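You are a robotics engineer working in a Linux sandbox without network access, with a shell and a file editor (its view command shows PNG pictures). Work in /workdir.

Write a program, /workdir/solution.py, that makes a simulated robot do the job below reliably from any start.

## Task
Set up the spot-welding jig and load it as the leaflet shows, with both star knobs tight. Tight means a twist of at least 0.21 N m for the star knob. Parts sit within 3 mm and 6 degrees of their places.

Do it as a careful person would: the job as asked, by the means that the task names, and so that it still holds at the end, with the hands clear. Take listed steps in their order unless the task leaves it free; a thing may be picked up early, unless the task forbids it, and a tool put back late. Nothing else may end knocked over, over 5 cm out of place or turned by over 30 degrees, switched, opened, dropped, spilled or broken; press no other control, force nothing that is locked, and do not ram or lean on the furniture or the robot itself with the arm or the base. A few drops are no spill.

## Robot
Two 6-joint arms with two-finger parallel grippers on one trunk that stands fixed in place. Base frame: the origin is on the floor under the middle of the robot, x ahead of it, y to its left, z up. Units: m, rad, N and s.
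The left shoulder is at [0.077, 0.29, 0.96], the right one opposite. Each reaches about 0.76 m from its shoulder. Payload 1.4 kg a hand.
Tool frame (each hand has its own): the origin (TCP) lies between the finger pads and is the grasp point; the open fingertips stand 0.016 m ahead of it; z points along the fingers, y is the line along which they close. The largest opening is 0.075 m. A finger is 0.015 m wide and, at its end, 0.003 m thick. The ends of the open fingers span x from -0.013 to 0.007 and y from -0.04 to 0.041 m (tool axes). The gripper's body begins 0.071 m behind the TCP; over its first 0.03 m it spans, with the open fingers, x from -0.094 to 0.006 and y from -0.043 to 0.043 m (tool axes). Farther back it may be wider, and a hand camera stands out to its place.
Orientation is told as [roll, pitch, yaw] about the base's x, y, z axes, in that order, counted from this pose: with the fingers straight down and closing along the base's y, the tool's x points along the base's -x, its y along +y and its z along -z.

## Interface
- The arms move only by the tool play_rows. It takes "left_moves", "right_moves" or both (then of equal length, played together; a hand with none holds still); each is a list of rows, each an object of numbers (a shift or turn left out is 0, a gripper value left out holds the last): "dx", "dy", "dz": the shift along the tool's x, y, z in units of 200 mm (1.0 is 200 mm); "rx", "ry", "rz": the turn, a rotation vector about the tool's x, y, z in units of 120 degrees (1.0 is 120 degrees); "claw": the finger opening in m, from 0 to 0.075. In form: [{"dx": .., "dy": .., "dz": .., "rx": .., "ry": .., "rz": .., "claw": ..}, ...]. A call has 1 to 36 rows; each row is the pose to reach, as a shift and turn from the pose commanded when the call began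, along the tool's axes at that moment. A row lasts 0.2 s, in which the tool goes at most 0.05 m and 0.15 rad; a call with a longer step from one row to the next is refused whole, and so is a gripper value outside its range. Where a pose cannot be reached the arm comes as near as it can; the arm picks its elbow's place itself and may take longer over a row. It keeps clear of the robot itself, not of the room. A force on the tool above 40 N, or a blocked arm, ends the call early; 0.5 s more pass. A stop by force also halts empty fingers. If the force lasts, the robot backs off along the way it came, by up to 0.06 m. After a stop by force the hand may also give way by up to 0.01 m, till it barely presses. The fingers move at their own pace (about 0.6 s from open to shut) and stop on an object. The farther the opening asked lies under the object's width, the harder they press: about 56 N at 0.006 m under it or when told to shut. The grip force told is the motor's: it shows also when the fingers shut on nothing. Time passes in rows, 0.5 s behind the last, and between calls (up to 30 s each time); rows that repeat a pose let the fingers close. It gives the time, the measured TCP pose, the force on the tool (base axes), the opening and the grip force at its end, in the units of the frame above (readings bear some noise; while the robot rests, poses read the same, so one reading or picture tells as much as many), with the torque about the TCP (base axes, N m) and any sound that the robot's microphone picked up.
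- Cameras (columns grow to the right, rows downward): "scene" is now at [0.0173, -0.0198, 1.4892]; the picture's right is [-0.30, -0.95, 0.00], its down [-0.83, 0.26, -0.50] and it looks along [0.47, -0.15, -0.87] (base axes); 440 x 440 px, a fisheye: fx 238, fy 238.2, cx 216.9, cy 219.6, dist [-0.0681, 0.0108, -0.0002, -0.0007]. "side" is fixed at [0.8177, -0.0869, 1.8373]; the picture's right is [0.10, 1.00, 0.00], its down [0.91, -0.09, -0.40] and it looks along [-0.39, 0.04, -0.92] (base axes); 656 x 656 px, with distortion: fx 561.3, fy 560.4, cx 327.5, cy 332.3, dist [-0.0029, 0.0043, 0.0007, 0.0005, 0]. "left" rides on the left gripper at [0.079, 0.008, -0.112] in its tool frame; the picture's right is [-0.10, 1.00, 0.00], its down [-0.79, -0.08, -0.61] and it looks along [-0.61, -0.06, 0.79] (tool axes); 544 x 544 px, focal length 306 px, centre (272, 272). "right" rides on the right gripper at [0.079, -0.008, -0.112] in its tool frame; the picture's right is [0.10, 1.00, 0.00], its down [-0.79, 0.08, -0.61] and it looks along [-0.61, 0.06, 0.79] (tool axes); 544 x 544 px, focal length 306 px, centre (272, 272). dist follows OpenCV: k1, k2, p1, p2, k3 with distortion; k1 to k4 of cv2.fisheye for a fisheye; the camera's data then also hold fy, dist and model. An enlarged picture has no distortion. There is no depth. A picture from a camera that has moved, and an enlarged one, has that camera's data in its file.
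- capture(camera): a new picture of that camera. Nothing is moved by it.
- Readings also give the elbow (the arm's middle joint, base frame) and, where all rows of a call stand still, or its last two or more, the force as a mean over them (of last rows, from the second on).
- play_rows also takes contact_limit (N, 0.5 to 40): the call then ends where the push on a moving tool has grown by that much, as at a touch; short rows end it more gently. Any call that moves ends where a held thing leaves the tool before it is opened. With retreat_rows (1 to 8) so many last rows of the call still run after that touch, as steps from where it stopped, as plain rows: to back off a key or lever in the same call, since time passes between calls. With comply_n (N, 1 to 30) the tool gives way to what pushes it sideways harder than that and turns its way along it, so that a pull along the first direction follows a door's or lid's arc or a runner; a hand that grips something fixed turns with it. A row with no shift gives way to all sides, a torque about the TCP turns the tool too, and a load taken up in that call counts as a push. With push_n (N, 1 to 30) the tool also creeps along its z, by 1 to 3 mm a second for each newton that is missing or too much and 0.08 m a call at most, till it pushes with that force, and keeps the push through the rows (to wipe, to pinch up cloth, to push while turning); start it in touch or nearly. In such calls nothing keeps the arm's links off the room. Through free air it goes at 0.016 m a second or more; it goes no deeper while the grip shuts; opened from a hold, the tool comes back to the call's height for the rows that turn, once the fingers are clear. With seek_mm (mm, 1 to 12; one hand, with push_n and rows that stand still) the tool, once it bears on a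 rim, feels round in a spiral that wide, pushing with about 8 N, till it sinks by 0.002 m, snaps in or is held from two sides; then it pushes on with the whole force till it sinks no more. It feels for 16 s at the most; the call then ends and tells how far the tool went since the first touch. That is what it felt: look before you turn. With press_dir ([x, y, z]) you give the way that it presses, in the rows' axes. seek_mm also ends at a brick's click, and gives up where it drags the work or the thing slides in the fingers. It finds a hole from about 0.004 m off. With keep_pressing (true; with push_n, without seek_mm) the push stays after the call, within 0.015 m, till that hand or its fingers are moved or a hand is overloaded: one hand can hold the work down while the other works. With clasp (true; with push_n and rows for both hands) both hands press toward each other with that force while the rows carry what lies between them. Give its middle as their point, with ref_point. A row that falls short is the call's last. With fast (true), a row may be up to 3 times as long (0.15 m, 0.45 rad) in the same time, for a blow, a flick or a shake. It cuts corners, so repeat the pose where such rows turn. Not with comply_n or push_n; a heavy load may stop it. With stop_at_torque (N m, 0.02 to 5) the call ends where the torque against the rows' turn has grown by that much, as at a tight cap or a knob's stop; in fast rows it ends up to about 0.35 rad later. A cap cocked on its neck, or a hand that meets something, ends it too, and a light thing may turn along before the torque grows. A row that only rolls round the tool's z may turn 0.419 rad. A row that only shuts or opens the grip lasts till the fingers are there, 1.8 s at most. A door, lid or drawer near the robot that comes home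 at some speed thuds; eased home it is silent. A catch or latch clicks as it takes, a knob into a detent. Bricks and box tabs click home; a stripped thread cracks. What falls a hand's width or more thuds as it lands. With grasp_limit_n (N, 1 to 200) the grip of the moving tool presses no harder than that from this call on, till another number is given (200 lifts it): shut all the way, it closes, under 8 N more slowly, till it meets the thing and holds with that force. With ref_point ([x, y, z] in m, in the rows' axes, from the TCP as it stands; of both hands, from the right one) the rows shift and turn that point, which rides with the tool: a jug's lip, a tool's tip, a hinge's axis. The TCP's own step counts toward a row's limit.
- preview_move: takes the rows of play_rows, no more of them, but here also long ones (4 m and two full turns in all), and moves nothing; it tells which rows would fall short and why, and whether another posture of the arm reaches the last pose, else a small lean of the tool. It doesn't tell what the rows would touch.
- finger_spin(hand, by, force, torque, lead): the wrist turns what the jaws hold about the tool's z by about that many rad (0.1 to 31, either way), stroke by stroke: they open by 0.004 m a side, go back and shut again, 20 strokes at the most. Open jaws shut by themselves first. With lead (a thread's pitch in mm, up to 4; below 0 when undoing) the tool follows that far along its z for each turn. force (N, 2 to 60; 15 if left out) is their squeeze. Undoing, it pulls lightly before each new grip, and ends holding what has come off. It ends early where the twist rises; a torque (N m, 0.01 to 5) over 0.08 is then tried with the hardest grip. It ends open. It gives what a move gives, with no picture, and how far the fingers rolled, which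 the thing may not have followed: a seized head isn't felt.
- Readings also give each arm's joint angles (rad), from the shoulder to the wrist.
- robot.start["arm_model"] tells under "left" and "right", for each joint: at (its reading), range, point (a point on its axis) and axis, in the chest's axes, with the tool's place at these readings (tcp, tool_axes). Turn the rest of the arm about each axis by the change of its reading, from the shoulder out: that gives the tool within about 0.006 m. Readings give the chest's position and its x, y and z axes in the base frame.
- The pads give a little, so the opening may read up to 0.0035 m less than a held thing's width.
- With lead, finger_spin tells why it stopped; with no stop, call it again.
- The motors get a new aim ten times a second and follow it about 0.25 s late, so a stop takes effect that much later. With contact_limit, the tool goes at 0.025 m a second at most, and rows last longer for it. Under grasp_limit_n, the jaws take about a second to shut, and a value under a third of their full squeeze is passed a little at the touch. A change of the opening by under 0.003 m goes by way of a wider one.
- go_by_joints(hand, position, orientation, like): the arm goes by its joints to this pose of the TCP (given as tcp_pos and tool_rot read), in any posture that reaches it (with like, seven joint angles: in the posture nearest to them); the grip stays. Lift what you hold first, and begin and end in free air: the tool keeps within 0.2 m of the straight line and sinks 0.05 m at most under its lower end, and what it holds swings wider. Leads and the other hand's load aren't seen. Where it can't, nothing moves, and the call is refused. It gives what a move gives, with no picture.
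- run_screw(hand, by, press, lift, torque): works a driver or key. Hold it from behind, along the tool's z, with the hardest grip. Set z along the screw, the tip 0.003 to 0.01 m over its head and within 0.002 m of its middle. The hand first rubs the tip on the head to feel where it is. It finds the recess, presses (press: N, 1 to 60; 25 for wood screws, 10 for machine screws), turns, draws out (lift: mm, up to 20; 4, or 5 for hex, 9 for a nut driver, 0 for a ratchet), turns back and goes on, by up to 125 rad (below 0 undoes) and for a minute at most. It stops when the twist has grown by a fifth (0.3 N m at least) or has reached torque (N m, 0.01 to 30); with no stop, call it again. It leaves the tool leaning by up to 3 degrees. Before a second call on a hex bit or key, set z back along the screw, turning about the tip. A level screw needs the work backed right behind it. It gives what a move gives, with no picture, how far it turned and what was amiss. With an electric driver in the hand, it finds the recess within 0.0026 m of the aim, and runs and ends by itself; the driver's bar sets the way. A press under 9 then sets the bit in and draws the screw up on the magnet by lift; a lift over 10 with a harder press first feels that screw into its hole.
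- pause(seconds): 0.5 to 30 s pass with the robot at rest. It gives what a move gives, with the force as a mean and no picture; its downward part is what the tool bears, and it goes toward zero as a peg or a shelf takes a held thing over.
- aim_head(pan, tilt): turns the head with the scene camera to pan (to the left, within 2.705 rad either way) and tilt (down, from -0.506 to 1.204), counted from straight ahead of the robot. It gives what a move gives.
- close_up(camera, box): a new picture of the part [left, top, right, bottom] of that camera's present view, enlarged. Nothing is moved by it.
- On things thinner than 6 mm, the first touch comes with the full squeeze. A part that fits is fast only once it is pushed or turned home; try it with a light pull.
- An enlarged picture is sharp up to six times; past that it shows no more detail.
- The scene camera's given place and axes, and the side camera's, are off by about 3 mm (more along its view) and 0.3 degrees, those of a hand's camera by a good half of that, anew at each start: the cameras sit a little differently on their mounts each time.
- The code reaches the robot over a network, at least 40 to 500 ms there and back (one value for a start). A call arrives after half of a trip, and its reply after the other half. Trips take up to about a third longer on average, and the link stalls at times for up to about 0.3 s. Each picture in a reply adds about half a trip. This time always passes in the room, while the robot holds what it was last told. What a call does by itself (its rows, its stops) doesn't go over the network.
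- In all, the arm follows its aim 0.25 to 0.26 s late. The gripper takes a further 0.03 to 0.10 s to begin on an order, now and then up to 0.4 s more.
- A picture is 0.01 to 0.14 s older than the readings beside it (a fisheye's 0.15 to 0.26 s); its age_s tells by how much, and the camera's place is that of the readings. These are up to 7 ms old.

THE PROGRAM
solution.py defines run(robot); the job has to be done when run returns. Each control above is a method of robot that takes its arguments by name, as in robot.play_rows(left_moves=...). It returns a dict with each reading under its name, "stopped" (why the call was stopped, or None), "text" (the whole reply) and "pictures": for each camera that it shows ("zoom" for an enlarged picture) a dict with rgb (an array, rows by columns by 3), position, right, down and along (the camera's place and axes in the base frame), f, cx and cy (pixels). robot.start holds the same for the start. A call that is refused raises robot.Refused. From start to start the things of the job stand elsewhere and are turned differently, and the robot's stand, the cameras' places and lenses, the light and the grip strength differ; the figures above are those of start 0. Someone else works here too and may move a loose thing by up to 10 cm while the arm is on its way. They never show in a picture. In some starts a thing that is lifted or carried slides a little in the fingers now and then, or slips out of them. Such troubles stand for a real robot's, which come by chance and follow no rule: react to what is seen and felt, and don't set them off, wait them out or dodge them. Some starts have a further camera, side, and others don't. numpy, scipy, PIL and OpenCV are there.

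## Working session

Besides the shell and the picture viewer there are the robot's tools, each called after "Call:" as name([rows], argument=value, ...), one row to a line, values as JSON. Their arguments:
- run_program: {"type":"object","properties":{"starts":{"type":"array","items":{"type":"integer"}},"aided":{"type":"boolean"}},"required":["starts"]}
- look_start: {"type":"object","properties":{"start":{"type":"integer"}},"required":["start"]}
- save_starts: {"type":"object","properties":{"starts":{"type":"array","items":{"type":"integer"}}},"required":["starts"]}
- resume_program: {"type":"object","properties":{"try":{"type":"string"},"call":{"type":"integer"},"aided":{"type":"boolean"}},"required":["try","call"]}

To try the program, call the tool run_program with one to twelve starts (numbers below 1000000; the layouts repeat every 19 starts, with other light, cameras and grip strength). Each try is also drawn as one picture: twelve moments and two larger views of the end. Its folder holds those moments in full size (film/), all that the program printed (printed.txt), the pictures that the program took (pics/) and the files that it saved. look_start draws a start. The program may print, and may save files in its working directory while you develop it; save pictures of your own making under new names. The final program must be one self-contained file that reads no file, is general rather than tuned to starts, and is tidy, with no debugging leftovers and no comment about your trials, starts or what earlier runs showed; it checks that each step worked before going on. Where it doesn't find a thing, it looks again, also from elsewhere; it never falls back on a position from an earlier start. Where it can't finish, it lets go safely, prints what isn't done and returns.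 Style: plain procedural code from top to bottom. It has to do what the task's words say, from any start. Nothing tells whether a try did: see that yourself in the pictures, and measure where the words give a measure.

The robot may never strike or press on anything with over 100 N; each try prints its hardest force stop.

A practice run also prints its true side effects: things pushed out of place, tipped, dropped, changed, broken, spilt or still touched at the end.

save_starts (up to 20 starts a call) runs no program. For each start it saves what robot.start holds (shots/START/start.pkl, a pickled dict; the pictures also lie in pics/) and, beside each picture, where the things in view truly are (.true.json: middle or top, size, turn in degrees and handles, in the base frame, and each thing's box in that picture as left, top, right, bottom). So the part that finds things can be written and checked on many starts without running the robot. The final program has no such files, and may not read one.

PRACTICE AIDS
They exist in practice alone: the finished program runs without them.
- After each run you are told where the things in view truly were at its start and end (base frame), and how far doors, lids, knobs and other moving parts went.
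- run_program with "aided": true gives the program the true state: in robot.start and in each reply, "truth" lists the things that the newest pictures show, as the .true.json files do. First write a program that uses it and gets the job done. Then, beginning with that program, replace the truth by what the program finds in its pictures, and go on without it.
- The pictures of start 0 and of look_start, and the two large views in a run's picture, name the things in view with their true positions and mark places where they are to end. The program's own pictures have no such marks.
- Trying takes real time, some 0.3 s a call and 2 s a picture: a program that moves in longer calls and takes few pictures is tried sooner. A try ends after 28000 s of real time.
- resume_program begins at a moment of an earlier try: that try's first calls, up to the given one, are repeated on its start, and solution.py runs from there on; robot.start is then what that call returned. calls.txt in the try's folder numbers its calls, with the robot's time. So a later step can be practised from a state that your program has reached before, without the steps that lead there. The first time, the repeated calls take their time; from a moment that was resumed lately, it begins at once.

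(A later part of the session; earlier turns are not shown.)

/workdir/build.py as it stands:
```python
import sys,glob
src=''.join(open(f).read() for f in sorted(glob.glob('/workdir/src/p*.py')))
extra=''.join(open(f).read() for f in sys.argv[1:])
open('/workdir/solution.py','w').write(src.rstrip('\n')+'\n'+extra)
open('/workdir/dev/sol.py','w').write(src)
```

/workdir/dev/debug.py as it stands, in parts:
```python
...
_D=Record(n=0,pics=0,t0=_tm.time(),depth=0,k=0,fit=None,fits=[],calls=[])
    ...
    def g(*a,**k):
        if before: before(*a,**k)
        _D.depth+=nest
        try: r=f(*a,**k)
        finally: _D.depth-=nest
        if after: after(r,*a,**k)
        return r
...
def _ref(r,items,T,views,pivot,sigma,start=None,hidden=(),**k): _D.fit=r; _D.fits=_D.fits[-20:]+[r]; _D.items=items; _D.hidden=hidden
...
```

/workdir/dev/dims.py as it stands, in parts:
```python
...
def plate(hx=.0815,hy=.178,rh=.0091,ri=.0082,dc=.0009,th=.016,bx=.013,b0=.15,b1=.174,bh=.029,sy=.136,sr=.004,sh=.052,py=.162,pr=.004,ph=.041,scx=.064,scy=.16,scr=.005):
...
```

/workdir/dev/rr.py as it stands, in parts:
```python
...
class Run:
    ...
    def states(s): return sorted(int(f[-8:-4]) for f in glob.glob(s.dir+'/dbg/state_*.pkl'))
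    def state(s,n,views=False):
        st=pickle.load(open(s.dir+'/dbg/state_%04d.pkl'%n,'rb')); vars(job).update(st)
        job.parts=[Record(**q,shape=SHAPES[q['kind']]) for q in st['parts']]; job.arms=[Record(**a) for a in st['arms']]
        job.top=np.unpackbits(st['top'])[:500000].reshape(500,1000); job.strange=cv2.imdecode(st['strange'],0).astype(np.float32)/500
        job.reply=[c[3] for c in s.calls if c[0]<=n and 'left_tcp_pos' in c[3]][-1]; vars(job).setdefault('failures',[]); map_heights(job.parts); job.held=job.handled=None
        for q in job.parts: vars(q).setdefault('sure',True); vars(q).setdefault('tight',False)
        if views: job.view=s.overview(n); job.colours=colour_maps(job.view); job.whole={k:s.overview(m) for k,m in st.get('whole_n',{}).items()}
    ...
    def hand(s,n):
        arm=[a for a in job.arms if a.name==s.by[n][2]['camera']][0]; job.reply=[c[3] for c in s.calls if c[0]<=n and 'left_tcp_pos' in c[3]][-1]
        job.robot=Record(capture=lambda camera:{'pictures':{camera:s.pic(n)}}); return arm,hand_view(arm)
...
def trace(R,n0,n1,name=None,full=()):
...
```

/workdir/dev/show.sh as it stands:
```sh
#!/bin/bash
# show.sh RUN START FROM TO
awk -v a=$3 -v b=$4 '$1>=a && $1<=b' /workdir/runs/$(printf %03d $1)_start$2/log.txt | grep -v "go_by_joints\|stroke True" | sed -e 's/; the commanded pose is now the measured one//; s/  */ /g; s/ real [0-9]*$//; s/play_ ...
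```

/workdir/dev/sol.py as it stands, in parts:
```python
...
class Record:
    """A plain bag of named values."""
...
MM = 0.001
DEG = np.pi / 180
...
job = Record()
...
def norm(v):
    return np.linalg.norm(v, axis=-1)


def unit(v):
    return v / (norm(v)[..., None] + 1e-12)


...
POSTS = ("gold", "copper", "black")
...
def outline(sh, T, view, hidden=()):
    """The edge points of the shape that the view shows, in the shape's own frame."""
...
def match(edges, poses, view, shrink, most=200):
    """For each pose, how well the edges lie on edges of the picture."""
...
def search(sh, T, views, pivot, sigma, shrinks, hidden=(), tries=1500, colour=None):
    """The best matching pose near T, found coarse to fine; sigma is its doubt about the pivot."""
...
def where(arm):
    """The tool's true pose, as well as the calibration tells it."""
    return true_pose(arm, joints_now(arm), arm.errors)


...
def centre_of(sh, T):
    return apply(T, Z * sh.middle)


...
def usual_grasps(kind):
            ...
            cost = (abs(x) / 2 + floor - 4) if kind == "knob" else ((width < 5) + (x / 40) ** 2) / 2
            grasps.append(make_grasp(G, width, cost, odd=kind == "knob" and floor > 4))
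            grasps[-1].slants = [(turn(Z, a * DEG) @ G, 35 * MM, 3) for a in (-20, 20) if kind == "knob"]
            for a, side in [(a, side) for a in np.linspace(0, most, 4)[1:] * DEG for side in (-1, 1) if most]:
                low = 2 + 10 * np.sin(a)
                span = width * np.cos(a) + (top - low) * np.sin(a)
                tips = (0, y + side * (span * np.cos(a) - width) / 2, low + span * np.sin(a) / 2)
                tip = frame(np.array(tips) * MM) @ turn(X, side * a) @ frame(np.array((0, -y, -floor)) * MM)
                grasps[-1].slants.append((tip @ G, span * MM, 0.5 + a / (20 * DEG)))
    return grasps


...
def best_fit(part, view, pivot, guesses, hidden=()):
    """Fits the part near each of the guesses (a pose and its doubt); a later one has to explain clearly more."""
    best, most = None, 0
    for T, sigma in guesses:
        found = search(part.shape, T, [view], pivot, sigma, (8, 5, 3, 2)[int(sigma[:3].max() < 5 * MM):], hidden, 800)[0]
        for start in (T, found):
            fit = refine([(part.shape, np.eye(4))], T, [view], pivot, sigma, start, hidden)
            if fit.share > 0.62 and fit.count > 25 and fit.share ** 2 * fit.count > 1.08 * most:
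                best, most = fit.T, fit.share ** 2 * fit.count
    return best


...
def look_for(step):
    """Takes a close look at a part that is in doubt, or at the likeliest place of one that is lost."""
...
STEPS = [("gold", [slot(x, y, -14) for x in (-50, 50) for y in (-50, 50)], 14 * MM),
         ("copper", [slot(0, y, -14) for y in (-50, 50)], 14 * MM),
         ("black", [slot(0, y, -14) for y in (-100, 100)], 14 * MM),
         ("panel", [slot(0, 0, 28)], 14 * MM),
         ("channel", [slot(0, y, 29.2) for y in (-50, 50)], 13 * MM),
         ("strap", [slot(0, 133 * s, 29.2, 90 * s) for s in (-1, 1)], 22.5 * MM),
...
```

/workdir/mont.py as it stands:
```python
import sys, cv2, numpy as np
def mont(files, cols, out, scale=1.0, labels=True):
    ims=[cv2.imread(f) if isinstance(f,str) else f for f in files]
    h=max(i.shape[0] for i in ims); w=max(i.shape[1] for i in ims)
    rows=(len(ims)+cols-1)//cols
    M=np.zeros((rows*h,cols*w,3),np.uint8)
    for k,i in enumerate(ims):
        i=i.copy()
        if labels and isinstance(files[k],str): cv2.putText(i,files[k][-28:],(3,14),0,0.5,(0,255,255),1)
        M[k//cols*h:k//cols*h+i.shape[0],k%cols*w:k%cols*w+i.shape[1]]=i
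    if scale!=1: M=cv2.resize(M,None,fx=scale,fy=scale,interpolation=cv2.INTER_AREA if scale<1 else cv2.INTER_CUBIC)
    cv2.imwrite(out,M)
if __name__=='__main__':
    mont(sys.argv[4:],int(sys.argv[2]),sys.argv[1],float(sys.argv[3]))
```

View /workdir/v/a.png

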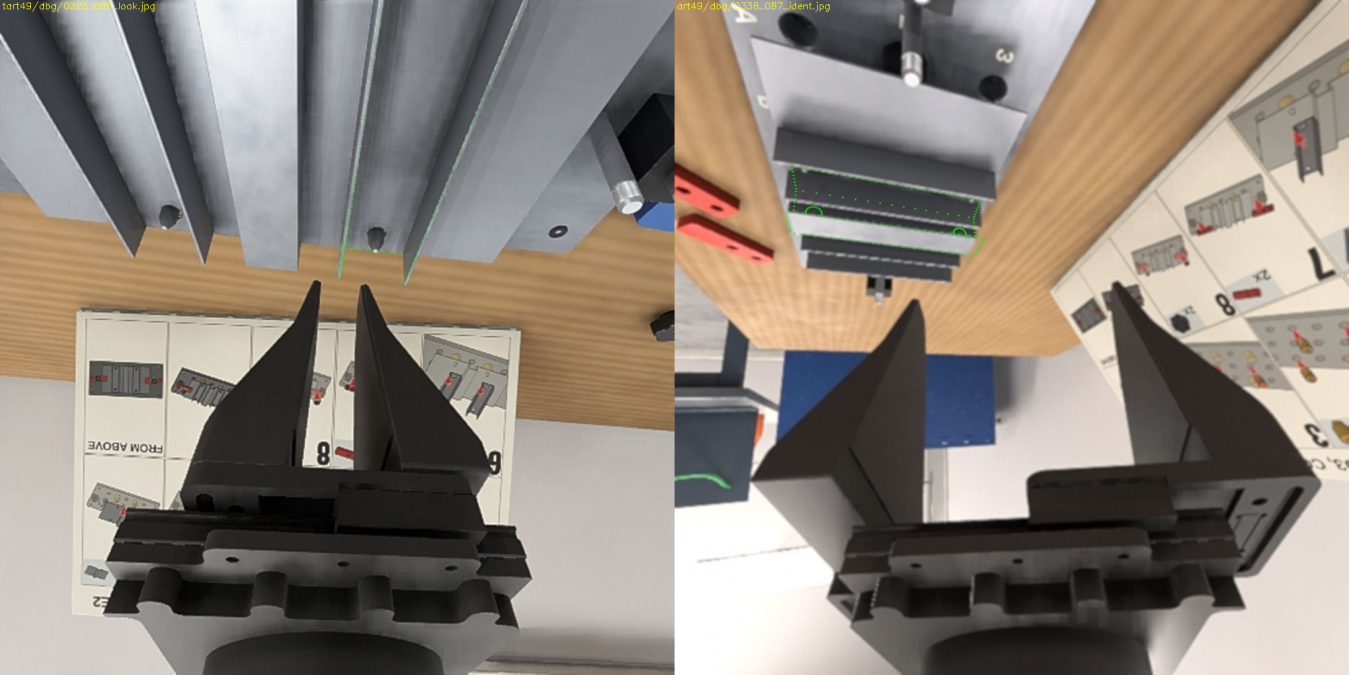

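```bash
cd /workdir; for s in 52 55; do echo == $s; grep -E "HOP|STOP|TEXT|None|False|END|Error|NOTE|survey lack \['|audit" runs/019_start$s/log.txt | grep -v "stroke\|go_by\|twist\|torque" | sed -e 's/; the commanded pose is now the measured one//; s/  */ /g; s/left/L/g; s/right/R/g; s/ s0//g; s/ real [0-9]*$//; s/play_rows stopped //' | cut -c1-140 | awk '/HOP knob/{f=1} f||!/HOP/'; done
```

```text
== 52
 316 776 STOP in row 1 (R hand): the force on the tool passed its limit at 40 N (the readings are from after the stop)
 319 782 RESULT False 
 331 817 NOTE identify channel [1039. 92.] (array([ 0.67, -0.26, 0.75]), 'up', array([-0.01, 0.04, 1. ])) share 0.99 n 280
 431 1068 HOP knob R [0.34 0.11 0.76] yaw45 p10 -> R [ 0.51 -0.29 0.83] yaw90 p10 seat cost 1.2 w 31
 446 1115 NOTE thread True [-0.8 -1.1 1. 0. 0.1 0.5] F [-3.2, 0.7, -7.0]
 456 1130 HOP tighten
 518 1346 NOTE screwed True z 0.4
 529 1362 HOP knob L [0.49 0.24 0.76] yaw-36 p40 -> L [ 0.51 -0.01 0.83] yaw0 p40 seat cost 3.1 w 31
 547 1409 NOTE thread True [-0.4 -3.2 8.5 -0.3 -0.8 0.2] F [0.1, -0.1, -1.4]
 551 1414 look knob None share 0.55 n 142 slack 0.36
 551 1414 RESULT False 
 557 1426 survey lack ['knob'] 
 562 1452 NOTE identify knob [868. 159.] (array([ 0.51, -0.02, 0.81]), 'up', array([-0.34, 0.6 , 0.72])) share 0.96 n 323
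 566 1452 HOP knob L [ 0.5 -0.03 0.83] yaw-134 p-18 s15 -> L [ 0.51 -0.01 0.83] yaw-15 p27 seat cost 4.2 w 31
 579 1489 RESULT False 
 585 1501 survey lack ['knob'] 
 590 1527 NOTE identify knob [865. 154.] (array([ 0.52, -0.02, 0.82]), 'up', array([-0.4 , 0.84, 0.37])) share 0.91 n 344
 594 1527 HOP knob R [ 0.52 -0.04 0.83] yaw-65 p-21 s11 -> R [ 0.51 -0.02 0.82] yaw60 p50 seat cost 5.0 w 31
 602 1555 RESULT False 
 613 1590 NOTE identify knob [866. 106.] (array([ 0.65, -0.02, 0.75]), 'up', array([ 0.02, -0.02, 1. ])) share 0.91 n 309
 617 1590 HOP knob L [ 0.64 -0.02 0.76] yaw-51 p49 s14 -> L [ 0.51 -0.01 0.83] yaw0 p47 seat cost 7.2 w 31
 631 1633 NOTE set aside
 636 1646 RESULT False 
 637 1648 TEXT L hand out of reach, approached as far as the arm can: row 9 (row 9: the arm is stretched; short by 0.012 m and 0.017 rad)
 649 1686 NOTE identify knob [867. 107.] (array([ 0.65, -0.02, 0.75]), 'up', array([-0.01, 0.02, -1. ])) share 0.96 n 346
 653 1686 NOTE idle knob
 657 1686 NOTE idle knob
 661 1686 NOTE idle knob
 665 1686 END
== 55
 122 316 look gold None share 0.44 n 140 slack 0.05
 178 443 NOTE missed copper 0
 184 456 NOTE missed copper 1
 229 560 look black None share 0.19 n 122 slack 0.12
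 247 598 NOTE missed black 0
 261 632 NOTE missed black 1
 270 651 NOTE missed black 2
 277 673 NOTE play_rows ['the R tool went since the first touch: [-0.0006, 0.0011, -0.0123]', 'stopped in row 2 (R hand): it sank and bears 
 277 673 STOP in row 2 (R hand): it sank and bears again, or is held from two sides
 337 827 look channel None share 0.56 n 199 slack 0.15
 391 956 NOTE set aside
 399 973 RESULT False 
 409 1003 NOTE identify strap [1051. 207.] (array([ 0.48, -0.25, 0.75]), 'up', array([ 0. , -0.01, 1. ])) share 0.91 n 372
 436 1060 HOP knob L [0.45 0.14 0.77] yaw29 p27 s-7 -> L [0.56 0.14 0.83] yaw15 p27 seat cost 2.7 w 31
 443 1084 STOP in row 1 (L hand): the held thing L the tool
 445 1089 RESULT False 
 452 1099 HOP knob L [0.45 0.14 0.77] yaw-90 p27 -> L [0.56 0.14 0.83] yaw15 p27 seat cost 1.9 w 31
 467 1144 NOTE thread True [ 1.5 -0. 1.9 -0.5 -0.6 1.2] F [-0.7, 0.4, -6.6]
 477 1160 HOP tighten
 563 1396 NOTE screwed True z 0.4
 574 1413 HOP knob L [0.74 0.22 0.77] yaw-10 p50 -> L [ 0.41 -0.06 0.77] yaw-30 p50 stage odd cost 23.3 w 31
 582 1442 NOTE set aside
 598 1490 NOTE identify knob [697. 44.] (array([0.75, 0.22, 0.76]), 'up', array([0. , 0.02, 1. ])) share 0.95 n 316
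 602 1490 HOP knob L [0.74 0.22 0.77] yaw-10 p50 s1 -> L [ 0.41 -0.06 0.77] yaw-60 p50 stage odd cost 22.2 w 31
 611 1524 NOTE set aside
 627 1570 NOTE identify knob [695. 45.] (array([0.75, 0.22, 0.76]), 'up', array([0.03, 0.01, 1. ])) share 0.96 n 313
 631 1570 HOP knob L [0.74 0.22 0.77] yaw-9 p49 s1 -> L [0.41 0. 0.77] yaw0 p47 stage cost 19.4 w 31
 638 1599 NOTE set aside
 654 1646 NOTE identify knob [694. 46.] (array([0.75, 0.22, 0.76]), 'up', array([0.03, 0.04, 1. ])) share 0.96 n 319
 658 1646 HOP knob L [0.74 0.22 0.77] yaw-8 p49 s16 -> L [0.41 0. 0.77] yaw-30 p47 stage cost 21.7 w 31
 675 1707 NOTE identify knob [694. 46.] (array([0.75, 0.22, 0.76]), 'up', array([0.02, 0.03, 1. ])) share 0.97 n 324
 679 1707 HOP knob L [0.74 0.22 0.77] yaw-8 p51 s2 -> L [0.41 0.01 0.77] yaw-90 p50 stage odd cost 30.3 w 31
 687 1737 NOTE set aside
 703 1784 NOTE identify knob [694. 45.] (array([0.75, 0.22, 0.76]), 'up', array([0.02, 0.01, 1. ])) share 0.97 n 309
 707 1784 HOP knob L [0.74 0.22 0.77] yaw-8 p51 s1 -> L [0.41 0. 0.77] yaw-30 p50 stage odd cost 29.9 w 31
 718 1826 NOTE set aside
 734 1875 NOTE identify knob [696. 45.] (array([0.75, 0.22, 0.76]), 'up', array([ 0.04, -0.02, 1. ])) share 0.95 n 318
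 738 1875 HOP knob L [0.74 0.22 0.77] yaw-8 p49 s-5 -> L [0.41 0.01 0.77] yaw-60 p47 stage cost 19.3 w 31
 746 1906 NOTE set aside
 762 1951 NOTE identify knob [694. 46.] (array([0.75, 0.22, 0.76]), 'up', array([ 0.01, -0.04, 1. ])) share 0.98 n 322
 766 1951 HOP knob L [0.74 0.22 0.77] yaw-4 p49 s-7 -> L [ 0.41 -0.06 0.77] yaw-90 p47 stage cost 16.8 w 31
 788 2011 HOP knob R [ 0.41 -0.06 0.77] yaw30 p27 s7 -> R [ 0.56 -0.14 0.83] yaw45 p27 seat cost 2.7 w 31
 805 2056 NOTE thread True [ 2.3 -2.9 0.5 -0.4 -0.4 1. ] F [-1.6, -0.4, -6.4]
 815 2072 HOP tighten
 902 2312 NOTE screwed True z 0.4
 913 2328 END
```

```bash
cd /workdir; dev/show.sh 19 52 529 551; echo; dev/show.sh 19 52 305 319; echo;  dev/show.sh 19 55 574 590; cd dev; cat > t28.py <<'EOF'
from rr import *
R=Run(19,52); trace(R,529,548,'knob')
EOF
python3 t28.py | tail -9 | cut -c1-220
```

```text
529 survey lack [] 
529 HOP knob left [0.49 0.24 0.76] yaw-36 p40 s0 -> left [ 0.51 -0.01 0.83] yaw0 p40 s0 seat cost 3.1 w 31
532 look knob [-1.4 0.8 0.1 0. 0. -0.5] share 0.98 n 143 slack 0.95
534 settle [ 1.3 -0.4 1.7 -0.1 -0.2 -0. ] sag [ 0. 1. 1. -1. 0. -0.]
535 fingers 0 -> 32.4 56.5
536 rise True sag [ 0. 1. 1. -1. 0. -0.]
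537 inhand [-0.5 0.3 0.2 -0.1 -0. 0. ] share 0.86 n 135
539 settle [ 0.3 -0.7 2.5 0.2 -0.1 -0.3] sag [ 1. 2. 5. -4. -0. 2.]
540 inhand [ 0. -0. 0.1 -0. 0.2 0.1] share 0.87 n 133
540 jig left [-0.7 -0.4 -0.7 0.2 0. -0.1] share 0.93 n 141
544 settle [-0.1 0.7 -0.6 0. -0.2 0.1] sag [-3. 4. 6. -2. 3. 5.]
545 home [ 0.6 -2.1 3.3 -0.5 -0.3 0. ] F [-2.5, 0.5, 2.0]
547 rise True sag [-3. 4. 6. -2. 3. 5.]
547 NOTE thread True [-0.4 -3.2 8.5 -0.3 -0.8 0.2] F [0.1, -0.1, -1.4]
549 fingers 44 -> 44.3 0.1
551 look knob None share 0.55 n 142 slack 0.36
551 RESULT False 

310 survey lack [] 
310 HOP channel right [ 0.64 -0.26 0.77] yaw73 p20 s-20 -> right [ 0.51 -0.2 0.81] yaw0 p20 s0 seat cost 3.3 w 35
313 look channel [ 0.9 -1.1 0.6 0.1 0. 0.2] share 0.94 n 198 slack 0.18
315 settle [ 1.6 -0.3 1.6 -0. -0.6 -0. ] sag [ 0. 2. -3. 6. 1. -0.]
316 STOP in row 1 (right hand): the force on the tool passed its limit at 40 N (the readings are from after the stop)
316 fingers 0 -> 0.2 56.7
318 fingers 51 -> 51.0 0.0
319 RESULT False 

574 survey lack [] 
574 HOP knob left [0.74 0.22 0.77] yaw-10 p50 s0 -> left [ 0.41 -0.06 0.77] yaw-30 p50 s0 stage odd cost 23.3 w 31
577 look knob [ 0.9 -0.3 -0.6 -0. -0. 0.2] share 0.86 n 142 slack 0.04
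579 settle [-0.9 1.4 1.7 0.2 0.1 -0.1] sag [-1. 5. -6. 1. 0. 2.]
580 fingers 0 -> 32.4 54.3
581 rise True sag [-1. 5. -6. 1. 0. 2.]
582 inhand [ 4. 0.4 -3.3 0.4 9.4 -1.1] share 0.79 n 136
582 NOTE set aside
586 fingers 44 -> 44.5 0.1
587 RESULT staged 
539 7 aim [507. -13. 837.] miss [ 1.72 -1.3   9.13 -0.32 -0.42 -0.46] F [0.3, -0.4, 1.8] slack 0.36 gap 32.4 [([0.51, -0.286, 0.808], -36.0), ([0.512, -0.014, 0.835], -150.0)] 
541 7 aim [505. -12. 825.] miss [ 2.94 -1.49 10.12 -0.79 -0.45 -0.68] F [-0.1, 0.0, 0.0] slack 0.38 gap 32.4 [([0.51, -0.286, 0.808], -36.0), ([0.511, -0.014, 0.824], -150.0)] 
542 8 aim [505. -12. 824.] miss [ 4.66 -1.61 11.13 -0.85 -0.44 -0.4 ] F [0.6, 0.5, 1.1] slack 0.38 gap 32.4 [([0.51, -0.286, 0.808], -36.0), ([0.513, -0.014, 0.824], -150.0)] 
543 8 aim [503. -12. 823.] miss [ 3.74  0.11  9.08 -0.56 -0.31 -0.26] F [-0.6, 2.2, 0.1] slack 0.38 gap 32.4 [([0.51, -0.286, 0.808], -36.0), ([0.511, -0.012, 0.821], -150.0)] 
544 8 aim [503. -13. 824.] miss [ 3.54  0.02  8.92 -0.63 -0.59 -0.27] F [0.8, -0.4, 1.0] slack 0.38 gap 32.4 [([0.51, -0.286, 0.808], -36.0), ([0.51, -0.013, 0.821], -150.0)] 
545 8 aim [503. -13. 814.] miss [ 4.43 -2.46 15.48 -1.12 -0.8  -0.28] F [-2.5, 0.5, 2.0] slack 0.39 gap 32.4 [([0.51, -0.286, 0.808], -36.0), ([0.511, -0.016, 0.819], -150.0)] 
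546 10 aim [507. -10. 818.] miss [ 4.65 -3.5  11.73 -0.81 -1.75  0.01] F [-1.8, 0.3, 0.9] slack 0.44 gap 32.4 [([0.51, -0.286, 0.808], -36.0), ([0.51, -0.021, 0.819], 150.0)] 
547 6 aim [511. -14. 845.] miss [ -2.13   1.37 -10.18   0.58   0.8    0.16] F [0.1, -0.1, -1.4] slack 0.43 gap 32.4 [([0.51, -0.286, 0.808], -36.0), ([0.508, -0.019, 0.823], 150.0)] 
548 2 aim [509. -13. 835.] miss [-0.5   0.5  -0.5   0.21  0.21 -0.07] F [-2.3, 1.6, -0.5] slack 0.43 gap 32.4 [([0.51, -0.286, 0.808], -36.0), ([0.507, -0.018, 0.823], 150.0)] 
```

```bash
cd /workdir/dev; cat > t29.py <<'EOF'
from rr import *
import re
NAME=dict(gold='locating',copper='backing',black='rest',knob='knob',strap='strap')
run=int(sys.argv[1]); out={}
for d in sorted(glob.glob('/workdir/runs/%03d_start*'%run)):
    s=int(d.split('start')[1]); R=Run(run,s); L=open(R.dir+'/log.txt').read().split('\n'); R.state(R.states()[-1]); last=None
    for l in L:
        m=re.search(r'HOP (\w+) (left|right)',l)
        if m: kind=m.group(1); arm=job.arms[m.group(2)=='right']; hop=l; last=None; k=0
        if 'set aside' in l: hop=''
        m=re.search(r'settle \[(.*?)\] sag \[(.*?)\]',l)
        if m: last=(int(l.split()[0]),np.array(m.group(1).split(),float))
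        m=re.search(r' home \[(.*?)\]',l)
        if m and last and 'seat' in hop:
            home=np.array(m.group(1).split(),float); n,miss=last; job.reply=r=R.by[n][3]; T=where(arm); last=None; k+=1
            f=unit(np.cross(T[:3,1],Z))[:2]; f*=np.sign(-f@T[:2,0]); p=np.arctan2(-T[2,0],-T[2,2])/DEG; e=np.zeros(2)
            ts=[t for t in r['truth'] if NAME.get(kind,'#') in t['name'] and norm(t['centre']-T[:3,3])<.04]
            if ts and kind!='strap':
                c=np.array(min(ts,key=lambda t:norm(t['centre']-T[:3,3]))['centre'])*1000; g=np.round((c[:2]-(10,0))/50)*50+(10,0)
                if kind=='knob': py=round((job.plate[1,3])*20)*50; g[1]=py+136*np.sign(c[1]-py)
                e=c[:2]-g
            out.setdefault('post' if kind in POSTS else kind,[]).append((s,n,k,p,e@f,e@(-f[1],f[0]),miss[:2]@f,miss[:2]@(-f[1],f[0]),*home[:3],'push_n' in R.by[int(l.split()[0])][2]))
np.set_printoptions(precision=1)
for k,v in out.items():
    v=np.array(v,float); bad=(v[:,10]>2.2)|(v[:,11]>0); print(k,len(v),'bad',bad.sum(),'true fwd,left',v[:,4:6].mean(0),v[:,4:6].std(0),'settle miss rms',np.sqrt((v[:,6:8]**2).mean(0)))
    print(v if k=='knob' else v[bad])
EOF
python3 t29.py 19
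```

```text
post 66 bad 12 true fwd,left [-0.3  0.1] [0.9 0.8] settle miss rms [0.5 0.6]
[[ 42.  197.    1.   -0.4  -1.   -0.3   0.4  -0.2   0.    0.4   9.8   0. ]
 [ 49.  125.    1.   39.8   0.    0.    0.6   0.2   1.2  -0.4  11.    0. ]
 [ 49.  147.    1.   -0.   -0.7  -1.2  -0.2  -0.6  -0.1  -0.1   3.8   0. ]
 [ 53.  318.    1.   54.3   0.3  -1.   -0.4  -0.3   4.   -1.8  10.9   0. ]
 [ 55.   82.    1.   26.9   0.    0.    0.3  -0.3   0.6  -0.8  10.7   0. ]
 [ 55.  108.    1.   33.1  -1.7  -1.   -1.1  -1.    1.1  -1.   10.9   0. ]
 [ 55.  177.    1.   32.9   0.    0.   -0.3   0.1   0.6  -0.5  11.1   0. ]
 [ 55.  183.    2.   32.7   1.4  -0.4   0.1   0.1   0.8  -0.6  12.    0. ]
 [ 55.  246.    1.   55.1   1.   -0.    0.3   1.1   0.9   2.4  13.3   0. ]
 [ 55.  260.    2.   54.5   1.2  -0.7   0.5   0.    0.7   0.3  12.6   0. ]
 [ 55.  269.    3.   54.2  -1.   -1.   -0.2   1.   -1.2   0.5  11.3   0. ]
 [ 55.  275.    4.   54.5   0.5  -1.9   0.4   0.1  -0.4  -0.6  -0.1   1. ]]
panel 7 bad 0 true fwd,left [0. 0.] [0. 0.] settle miss rms [0.9 0.5]
[]
channel 15 bad 1 true fwd,left [0. 0.] [0. 0.] settle miss rms [0.6 0.5]
[[ 38.  284.    1.    9.9   0.    0.    0.4   0.8   6.    4.3  10.9   1. ]]
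strap 12 bad 0 true fwd,left [0. 0.] [0. 0.] settle miss rms [0.5 0.6]
[]
knob 12 bad 1 true fwd,left [-0.4  0.1] [0.7 0.6] settle miss rms [0.5 0.5]
[[ 38.  419.    1.   10.3   0.7   1.2   1.2   0.5   0.5  -0.4  -0.9   0. ]
 [ 38.  514.    1.    9.7  -0.9  -0.5   0.   -0.8   0.8   0.3  -0.7   0. ]
 [ 42.  385.    1.    0.5  -1.   -0.3   0.1  -0.5   0.3   0.3   0.3   0. ]
 [ 42.  484.    1.   26.8  -1.   -0.3  -0.5  -0.1  -0.   -0.1   0.3   0. ]
 [ 48.  438.    1.    0.6   0.    0.    0.4  -0.6  -0.4  -0.4  -1.    0. ]
 [ 48.  534.    1.    9.6  -0.9  -0.5   0.4  -0.6   0.5   0.3  -0.8   0. ]
 [ 52.  443.    1.   10.4   1.   -1.    0.6  -0.1  -0.6   0.   -0.1   0. ]
 [ 52.  544.    1.   40.4  -0.    1.   -0.1   0.7   0.6  -2.1   3.3   0. ]
 [ 53.  461.    1.   26.8  -0.3   1.    0.3   0.5  -0.   -0.1   0.1   0. ]
 [ 53.  588.    1.    0.1  -1.    0.   -0.2  -0.5   0.3   0.2   0.6   0. ]
 [ 55.  464.    1.   26.6  -1.   -0.   -0.2   0.4   0.1   0.2   0.3   0. ]
 [ 55.  802.    1.   26.8  -1.    0.3  -0.    0.3   0.5   0.4   0.1   0. ]]
```

```bash
cd /workdir; dev/show.sh 19 55 380 399 | grep -v survey; dev/show.sh 19 55 436 445 | grep -v survey; dev/show.sh 19 49 204 213| grep -v survey; python3 - <<'EOF'
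import glob,re,collections
st=collections.defaultdict(lambda:[0,0])
for f in glob.glob('/workdir/runs/01[589]_start*/log.txt'):
    L=open(f).read().split('HOP ')[1:]
    for h in L:
        m=re.match(r'(\w+) \w+ \[.*?\] yaw-?\d+ p(-?\d+) s(-?\d+) .* w (\d+)',h)
        if not m or 'fingers 0' not in h: continue
        s=abs(int(m.group(3))); k=(m.group(1),m.group(4),s//5*5)
        if s<3: continue
        i=re.search(r'inhand (\[.*?\]|None)',h)
        bad=not i or i.group(1)=='None' or max(abs(float(x)) for x in i.group(1)[1:-1].split())>6
        st[k][0]+=1; st[k][1]+=bad
print(sorted(st.items()))
EOF
```

```text
385 HOP strap right [ 0.47 -0.26 0.77] yaw26 p34 s9 -> right [ 0.56 -0.15 0.81] yaw90 p34 s0 seat cost 4.9 w 26
387 look strap [ 1.9 1.6 -0.7 0. -0.1 0.2] share 0.92 n 177 slack 0.94
389 fingers 0 -> 25.9 54.0
390 rise True sag [0. 0. 0. 0. 0. 0.]
391 inhand [ 1.5 -0.2 2.3 7.5 -0.6 -4.1] share 0.93 n 149
391 NOTE set aside
393 settle [-1.8 -0.3 -2. -0.2 0.6 0.1] sag [-0. -2. 1. -4. 1. -2.]
394 inhand [ 3.4 -0.4 -3.4 -0.8 22.3 2.8] share 0.90 n 138
398 fingers 39 -> 38.9 0.0
399 RESULT False 
436 HOP knob left [0.45 0.14 0.77] yaw29 p27 s-7 -> left [0.56 0.14 0.83] yaw15 p27 s0 seat cost 2.7 w 31
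439 look knob [-2. 0.5 0.1 0. -0.1 -0.4] share 0.89 n 151 slack 0.84
441 fingers 0 -> 33.0 54.3
442 rise True sag [0. 0. 0. 0. 0. 0.]
443 STOP in row 1 (left hand): the held thing left the tool
444 fingers 46 -> 45.1 0.1
445 RESULT False 
204 HOP black left [0.33 0.14 0.76] yaw-92 p-30 s0 -> left [ 0.45 -0.1 0.78] yaw0 p60 s0 seat cost 10.2 w 25
207 look black [-0. 0.1 -1.1 0. -0. -1.2] share 0.97 n 112 slack 0.34
209 fingers 0 -> 24.9 56.0
210 rise True sag [0. 0. 0. 0. 0. 0.]
211 inhand [ -7.2 1.3 -7.3 1. -12.4 -1.1] share 0.64 n 107
211 NOTE set aside
[(('black', '25', 0), [1, 0]), (('channel', '1', 25), [4, 1]), (('channel', '35', 5), [13, 1]), (('channel', '35', 10), [9, 9]), (('channel', '35', 15), [2, 1]), (('channel', '35', 20), [8, 8]), (('copper', '25', 5), [2, 0]), (('copper', '42', 5), [1, 0]), (('knob', '31', 5), [14, 8]), (('knob', '31', 10), [4, 4]), (('knob', '31', 15), [1, 1]), (('knob', '31', 20), [1, 1]), (('strap', '26', 0), [1, 0]), (('strap', '26', 5), [16, 5]), (('strap', '26', 10), [6, 5])]
```

```bash
cd /workdir; python3 - <<'EOF'
import glob,re,collections
for f in sorted(glob.glob('/workdir/runs/01[89]_start*/log.txt')):
    L=open(f).read().split('HOP ')[1:]
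    for h in L:
        m=re.match(r'(\w+) \w+ \[.*?\] yaw-?\d+ p(-?\d+) s(-?\d+) .* w (\d+)',h)
        if not m or 'fingers 0' not in h: continue
        s=abs(int(m.group(3)))
        if s<4 or '019_start55' in f and m.group(1)=='knob': continue
        I=[[round(float(x)) for x in i.split()] for i in re.findall(r'inhand \[(.*?)\]',h)]
        res=re.search(r'RESULT (\w+)',h).group(1)
        print(f[14:24].replace('start',''),m.group(1)[:3],'w'+m.group(4),'p'+m.group(2),'s'+m.group(3),I[0][3:] if I else None,'later',max([max(map(abs,i)) for i in I[1:]] or [0]),'homes',h.count(' home '),'seek'*('went since' in h),'aside'*('aside' in h),res)
EOF
```

```text
018_1 cha w35 p20 s7 [6, 0, -2] later 0 homes 1   True
018_1 cha w35 p10 s-7 [-6, 0, 1] later 0 homes 1   True
018_1 str w26 p10 s5 [4, 0, -1] later 0 homes 1   True
018_1 str w26 p-10 s5 [4, 0, 1] later 1 homes 1   staged
018_2 cha w35 p34 s20 None later 0 homes 0   False
018_2 cha w35 p27 s20 [15, -1, -5] later 2 homes 1   True
018_2 cha w1 p-10 s-28 [2, 0, 0] later 0 homes 1   True
018_2 kno w31 p0 s7 [1, 0, 0] later 1 homes 1   True
018_2 kno w31 p27 s-7 [-1, 0, 1] later 1 homes 1 seek  True
018_2 cha w35 p20 s7 [1, 0, 0] later 1 homes 1   True
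018_2 cha w35 p27 s7 [0, -3, 0] later 0 homes 1   True
018_2 kno w31 p34 s-7 [-5, 0, 3] later 0 homes 1 seek  False
018_3 cha w35 p0 s7 [0, -2, 0] later 0 homes 1   True
018_3 cha w1 p27 s28 [0, 0, 0] later 0 homes 1   False
018_3 str w26 p-10 s-5 [0, 0, 0] later 0 homes 1   True
018_3 str w26 p27 s10 [0, 0, 0] later 0 homes 1   staged
018_3 str w26 p34 s4 [0, 0, 0] later 0 homes 1   True
018_3 cop w25 p1 s6 [0, 0, 0] later 0 homes 1   staged
018_3 cha w35 p20 s13 [11, 0, -3] later 1 homes 1   True
018_3 kno w31 p0 s-7 [-6, 1, 0] later 0 homes 1 seek  True
018_3 kno w31 p20 s-20 None later 0 homes 0   False
018_3 cop w25 p19 s-6 [0, 1, 0] later 1 homes 1   staged
018_3 cha w35 p10 s-20 None later 0 homes 0   False
018_3 cha w35 p26 s-17 [-4, 1, 2] later 3 homes 1   True
018_3 cha w35 p44 s7 [1, 1, 0] later 4 homes 1   True
018_3 str w26 p0 s14 None later 0 homes 0   False
018_3 str w26 p-18 s-7 [0, 0, 0] later 2 homes 1   True
018_3 kno w31 p10 s7 [7, 0, -1] later 1 homes 1   True
018_3 cha w35 p20 s-13 [-7, 0, 2] later 0 homes 1   True
018_3 cha w35 p44 s13 [9, 0, -8] later 2 homes 1   True
018_3 str w26 p-10 s9 [9, 0, 2] later 0 homes 1  aside False
018_3 str w26 p34 s5 [1, 0, 0] later 1 homes 1   True
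018_3 kno w31 p20 s-7 [-6, 0, 2] later 0 homes 1   True
018_3 cha w35 p20 s7 [1, 0, 0] later 0 homes 1   staged
018_3 str w26 p20 s5 [0, 1, 0] later 0 homes 1   True
018_3 kno w31 p20 s7 [6, 0, -2] later 0 homes 1   True
019_3 cha w35 p10 s13 [7, -1, 0] later 4 homes 2 seek  True
019_3 cha w35 p20 s-13 [-8, 0, 2] later 1 homes 1   True
019_3 str w26 p-20 s5 [0, 0, 0] later 1 homes 1   staged
019_3 kno w31 p10 s-7 [-7, 0, 1] later 0 homes 1   True
019_4 cha w35 p27 s7 [4, 0, -2] later 1 homes 1   True
019_4 str w26 p10 s5 [5, 0, -1] later 0 homes 1   True
019_4 cha w1 p20 s-26 [0, 0, 0] later 0 homes 1   False
019_4 str w26 p0 s9 [10, 0, 0] later 1 homes 1   True
019_4 str w26 p10 s-9 [-9, 0, 1] later 1 homes 1   True
019_4 kno w31 p0 s7 [7, 1, 0] later 0 homes 1   True
019_4 kno w31 p10 s-13 [-14, 0, 2] later 1 homes 1   True
019_4 cha w35 p10 s7 [1, 0, 0] later 0 homes 1   True
019_4 cha w1 p27 s28 [0, -2, 0] later 0 homes 1   False
019_5 cha w35 p20 s-20 None later 0 homes 0   False
019_5 cha w35 p34 s-18 [-6, -1, 4] later 1 homes 1   True
019_5 str w26 p-20 s9 [0, 0, 0] later 1 homes 1   True
019_5 kno w31 p-18 s15 None later 0 homes 0   False
019_5 kno w31 p-21 s11 None later 0 homes 0   False
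019_5 kno w31 p49 s14 [9, 1, -10] later 19 homes 0  aside False
019_5 cop w42 p28 s5 [1, 0, 0] later 0 homes 1   staged
019_5 cha w35 p20 s-13 [-11, 0, 3] later 0 homes 1   True
019_5 cha w35 p10 s7 [1, 0, 0] later 0 homes 1   True
019_5 str w26 p0 s14 [14, 0, 0] later 0 homes 1   True
019_5 kno w31 p0 s-13 [-14, 0, 0] later 7 homes 1   staged
019_5 kno w31 p0 s-7 [-1, 0, 0] later 1 homes 1   True
019_5 cha w35 p27 s13 [8, 0, -3] later 1 homes 1   True
019_5 cha w35 p44 s13 [3, 1, -1] later 1 homes 1   True
019_5 str w26 p-20 s5 [0, 0, 0] later 2 homes 1   True
019_5 str w26 p34 s9 [8, -1, -4] later 22 homes 0  aside False
```

```bash
cd /workdir/dev; cat > t30.py <<'EOF'
from rr import *
import re
# looks after seating: tight and wide fits
for d in sorted(glob.glob('/workdir/runs/01[89]_start*')):
    run=int(d.split('/')[-1][:3]); s=int(d.split('start')[1]); R=Run(run,s); L=open(R.dir+'/log.txt').read().split('\n'); S=R.states()
    for i,l in enumerate(L):
        m=re.search(r'look (\w+) (\[.*?\]|None) share (\S+) n (\d+)',l)
        if m and 'RESULT' in L[i+1] and any(' home ' in x for x in L[max(i-8,0):i]):
            o=np.array(m.group(2)[1:-1].split(),float) if m.group(2)!='None' else np.ones(6)*99
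            if norm(o[:3])>2.8 or float(m.group(3))<.78 or 'False' in L[i+1]: print(run,s,l.split()[0],m.group(1),o,m.group(3),m.group(4),L[i+1].split()[-1])
EOF
python3 t30.py
```

```text
18 19 276 channel [ 3.3  0.3 -1.4 -0.5 -0.2  0.4] 0.86 153 True
18 19 402 knob [99. 99. 99. 99. 99. 99.] 0.40 165 False
18 20 340 channel [ 0.4  2.1 -2.5 -0.  -0.1  0.3] 1.00 72 True
18 23 273 panel [ 2.5 -0.2  1.7  0.1 -0.1 -0.2] 0.96 244 True
18 23 478 knob [99. 99. 99. 99. 99. 99.] 0.48 153 False
18 30 301 channel [ 5.3 -1.1 -2.4 -0.1 -0.1  0. ] 1.00 75 False
18 31 316 panel [ 1.7  2.   1.5 -0.1 -0.1  0.4] 0.97 245 True
18 33 316 black [ 2.  -0.4  0.3  0.  -0.1  0. ] 0.71 90 True
18 36 314 channel [ 2.9 -0.6 -0.7 -0.4 -0.2  0.2] 0.92 165 True
19 42 252 black [ 2.3  1.9  0.5  0.  -0.1 -0. ] 0.83 108 True
19 48 341 channel [ 0.7 -1.   3.  -0.2 -0.1 -0.5] 0.95 177 True
19 48 364 channel [ 4.5  0.9 -2.4  0.  -0.1  0.1] 0.99 78 False
19 49 252 black [ 2.5 -0.9 -1.  -0.   0.1  0. ] 0.80 88 True
19 49 325 channel [11.5  1.5 -7.5 -0.  -0.   0.4] 1.00 78 False
19 52 376 channel [ 2.3 -1.7 -0.6  0.1 -0.3 -0.3] 0.91 148 True
19 52 551 knob [99. 99. 99. 99. 99. 99.] 0.55 142 False
19 53 150 copper [-0.8 -2.7 -0.5 -0.2 -0.1  0. ] 0.98 125 True
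19 53 323 black [ 0.3 -1.7  0.   0.1 -0.  -0. ] 0.75 109 True
19 55 87 gold [ 2.5 -0.8  1.   0.1  0.1  0. ] 0.91 128 True
19 55 137 gold [-0.2  2.5  1.8  0.1 -0.   0. ] 0.92 117 True
```

```bash
cd /workdir; python3 - <<'EOF'
def sub(path, old, new, count=1):
    s=open(path).read()
    assert s.count(old)==count, (path, old, s.count(old))
    open(path,'w').write(s.replace(old,new))
p='src/p7_act.py'
sub(p,'''            if fit.share > 0.62 and fit.count > 25 and fit.share ** 2 * fit.count > 1.08 * most:
                best, most = fit.T, fit.share ** 2 * fit.count
''','''            merit = fit.share ** 2 * fit.count ** 0.3
            if fit.share > 0.62 and fit.count > 25 and merit > 1.08 * most:
                best, most = fit.T, merit
''')
p='src/p6_plan.py'
sub(p,'''                grasps[-1].slants.append((tip @ G, span * MM, 0.5 + a / (20 * DEG)))
''','''                bite = top - low - span * np.sin(a)
                grasps[-1].slants.append((tip @ G, span * MM, 0.7 + a / (15 * DEG) + (7 / bite) ** 2 * (width > 5)))
''')
EOF
python3 build.py dev/debug.py; cd dev; cat > t31.py <<'EOF'
from rr import *
import sol,re
# replay of every identify: lists the final fits
def go(run,s,n,kind):
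    R=Run(run,s); st=max(m for m in R.states() if m<n); R.state(st,True)
    steps={k:Record(kind=k,slots=job.plate@np.array(sl),depth=d,tries=0,searches=0) for k,sl,d in STEPS}
    cap=max(c[0] for c in R.calls if c[0]<=n and c[1]=='capture')
    def vfa(spot,size):
        v=R.hand(cap)[1]; v.zoom=2; go.v=v; return v
    sol.view_from_above=vfa; sol._D.close=None
    k0=len(sol._D.fits); look_for(steps[kind])
    truth=[t for t in R.by[max(c[0] for c in R.calls if c[0]<=n and c[1]=='close_up')][3].get('truth',[])]
    p=job.parts[-1]; c=centre_of(p.shape,p.T)
    t=min(truth,key=lambda t:norm(t['centre']-c)) if truth else None
    print(run,s,n,kind,'->',p.kind,c.round(3),'up',p.T[2,:3].round(2),'seated',p.seated,'truth',t and t['centre'],'cam %.0f deg'%(np.arccos(unit(go.v.T[:3,3]-c)[2])/DEG),flush=True)
if len(sys.argv)>1: go(*map(int,sys.argv[1:4]),sys.argv[4])
else:
  for d in sorted(glob.glob('/workdir/runs/01[89]_start*')):
    for l in open(d+'/log.txt'):
        m=re.search(r'identify (\w+)',l)
        if m and not ('start55' in d and 610<int(l.split()[0])): go(int(d.split('/')[-1][:3]),int(d.split('start')[1]),int(l.split()[0]),m.group(1))
EOF
OMP_NUM_THREADS=1 timeout 570 python3 t31.py
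```

```text
Traceback (most recent call last):
  File "/workdir/dev/t31.py", line 21, in <module>
    if m and not ('start55' in d and 610<int(l.split()[0])): go(int(d.split('/')[-1][:3]),int(d.split('start')[1]),int(l.split()[0]),m.group(1))
                                                             ~~^^^^^^^^^^^^^^^^^^^^^^^^^^^^^^^^^^^^^^^^^^^^^^^^^^^^^^^^^^^^^^^^^^^^^^^^^^^^^^^^^
  File "/workdir/dev/t31.py", line 10, in go
    sol.view_from_above=vfa; sol._D.close=None
                             ^^^^^^
AttributeError: module 'sol' has no attribute '_D'
```

```bash
cd /workdir/dev; python3 - <<'EOF'
s=open('t31.py').read()
s=s.replace("sol.view_from_above=vfa; sol._D.close=None","sol.view_from_above=vfa; FITS.clear()").replace("k0=len(sol._D.fits); ","")
s=s.replace("def go(","""FITS=[]; _ref=sol.refine
def ref(items,T,views,*a,**k):
    f=_ref(items,T,views,*a,**k)
    if len(views)==2:
        sh=items[0][0]; FITS.append((f,np.mean([match(outline(sh,f.T,v,k['hidden']),f.T[None],v,v.zoom) for v in views]),sh))
    return f
sol.refine=ref
def go(""")
s=s.replace("if len(sys.argv)>1:","""    if VERB:
        for f,m,sh in FITS: print('     ',centre_of(sh,f.T).round(3),f.T[2,:3].round(2),'share %.2f n %d match %.3f'%(f.share,f.count,m))
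VERB=len(sys.argv)>1
if len(sys.argv)>1:""")
open('t31.py','w').write(s)
EOF
OMP_NUM_THREADS=1 python3 t31.py 19 49 336 channel;  OMP_NUM_THREADS=1 python3 t31.py 19 52 649 knob; OMP_NUM_THREADS=1 python3 t31.py 19 48 375 channel; grep -h identify ../runs/019_start48/log.txt
```

```text
19 49 336 channel -> channel [0.46 0.05 0.79] up [0. 0. 1.] seated True truth [0.46, 0.05, 0.799] cam 53 deg
      [0.46 0.05 0.79] [0.02 0.02 1.  ] share 0.91 n 232 match 0.353
      [0.46 0.05 0.79] [0.02 0.03 1.  ] share 0.93 n 238 match 0.345
      [0.46 0.05 0.79] [0.02 0.02 1.  ] share 0.93 n 235 match 0.345
      [0.46 0.05 0.79] [0.01 0.03 1.  ] share 0.96 n 272 match 0.369
19 52 649 knob -> knob [ 0.65 -0.02  0.75] up [ 0.01  0.01 -1.  ] seated False truth [0.645, -0.024, 0.749] cam 48 deg
      [ 0.65 -0.02  0.75] [ 0. -0. -1.] share 0.94 n 349 match 0.399
      [ 0.65 -0.02  0.75] [ 0.    0.01 -1.  ] share 0.95 n 350 match 0.396
      [ 0.65 -0.02  0.75] [ 0.01  0.01 -1.  ] share 0.96 n 349 match 0.400
      [ 0.65 -0.02  0.74] [ 0.01 -0.02  1.  ] share 0.89 n 324 match 0.386
19 48 375 channel -> channel [0.45 0.25 0.79] up [0. 0. 1.] seated True truth [0.46, 0.25, 0.799] cam 17 deg
      [0.45 0.25 0.79] [ 0.03 -0.01  1.  ] share 0.96 n 273 match 0.403
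      [0.45 0.25 0.79] [ 0.03 -0.01  1.  ] share 0.94 n 279 match 0.401
      [0.45 0.25 0.79] [ 0.05 -0.02  1.  ] share 0.96 n 246 match 0.397
      [0.45 0.25 0.79] [-0.02  0.    1.  ] share 0.92 n 365 match 0.398
 317   774  NOTE identify channel [956. 200.] (array([ 0.49, -0.13,  0.75]), 'up', array([0.  , 0.03, 1.  ])) share 1.00 n 317
 374   934  NOTE identify channel [639. 205.] (array([0.45, 0.25, 0.79]), 'up', array([-0.03, -0.02,  1.  ])) share 0.95 n 230
```

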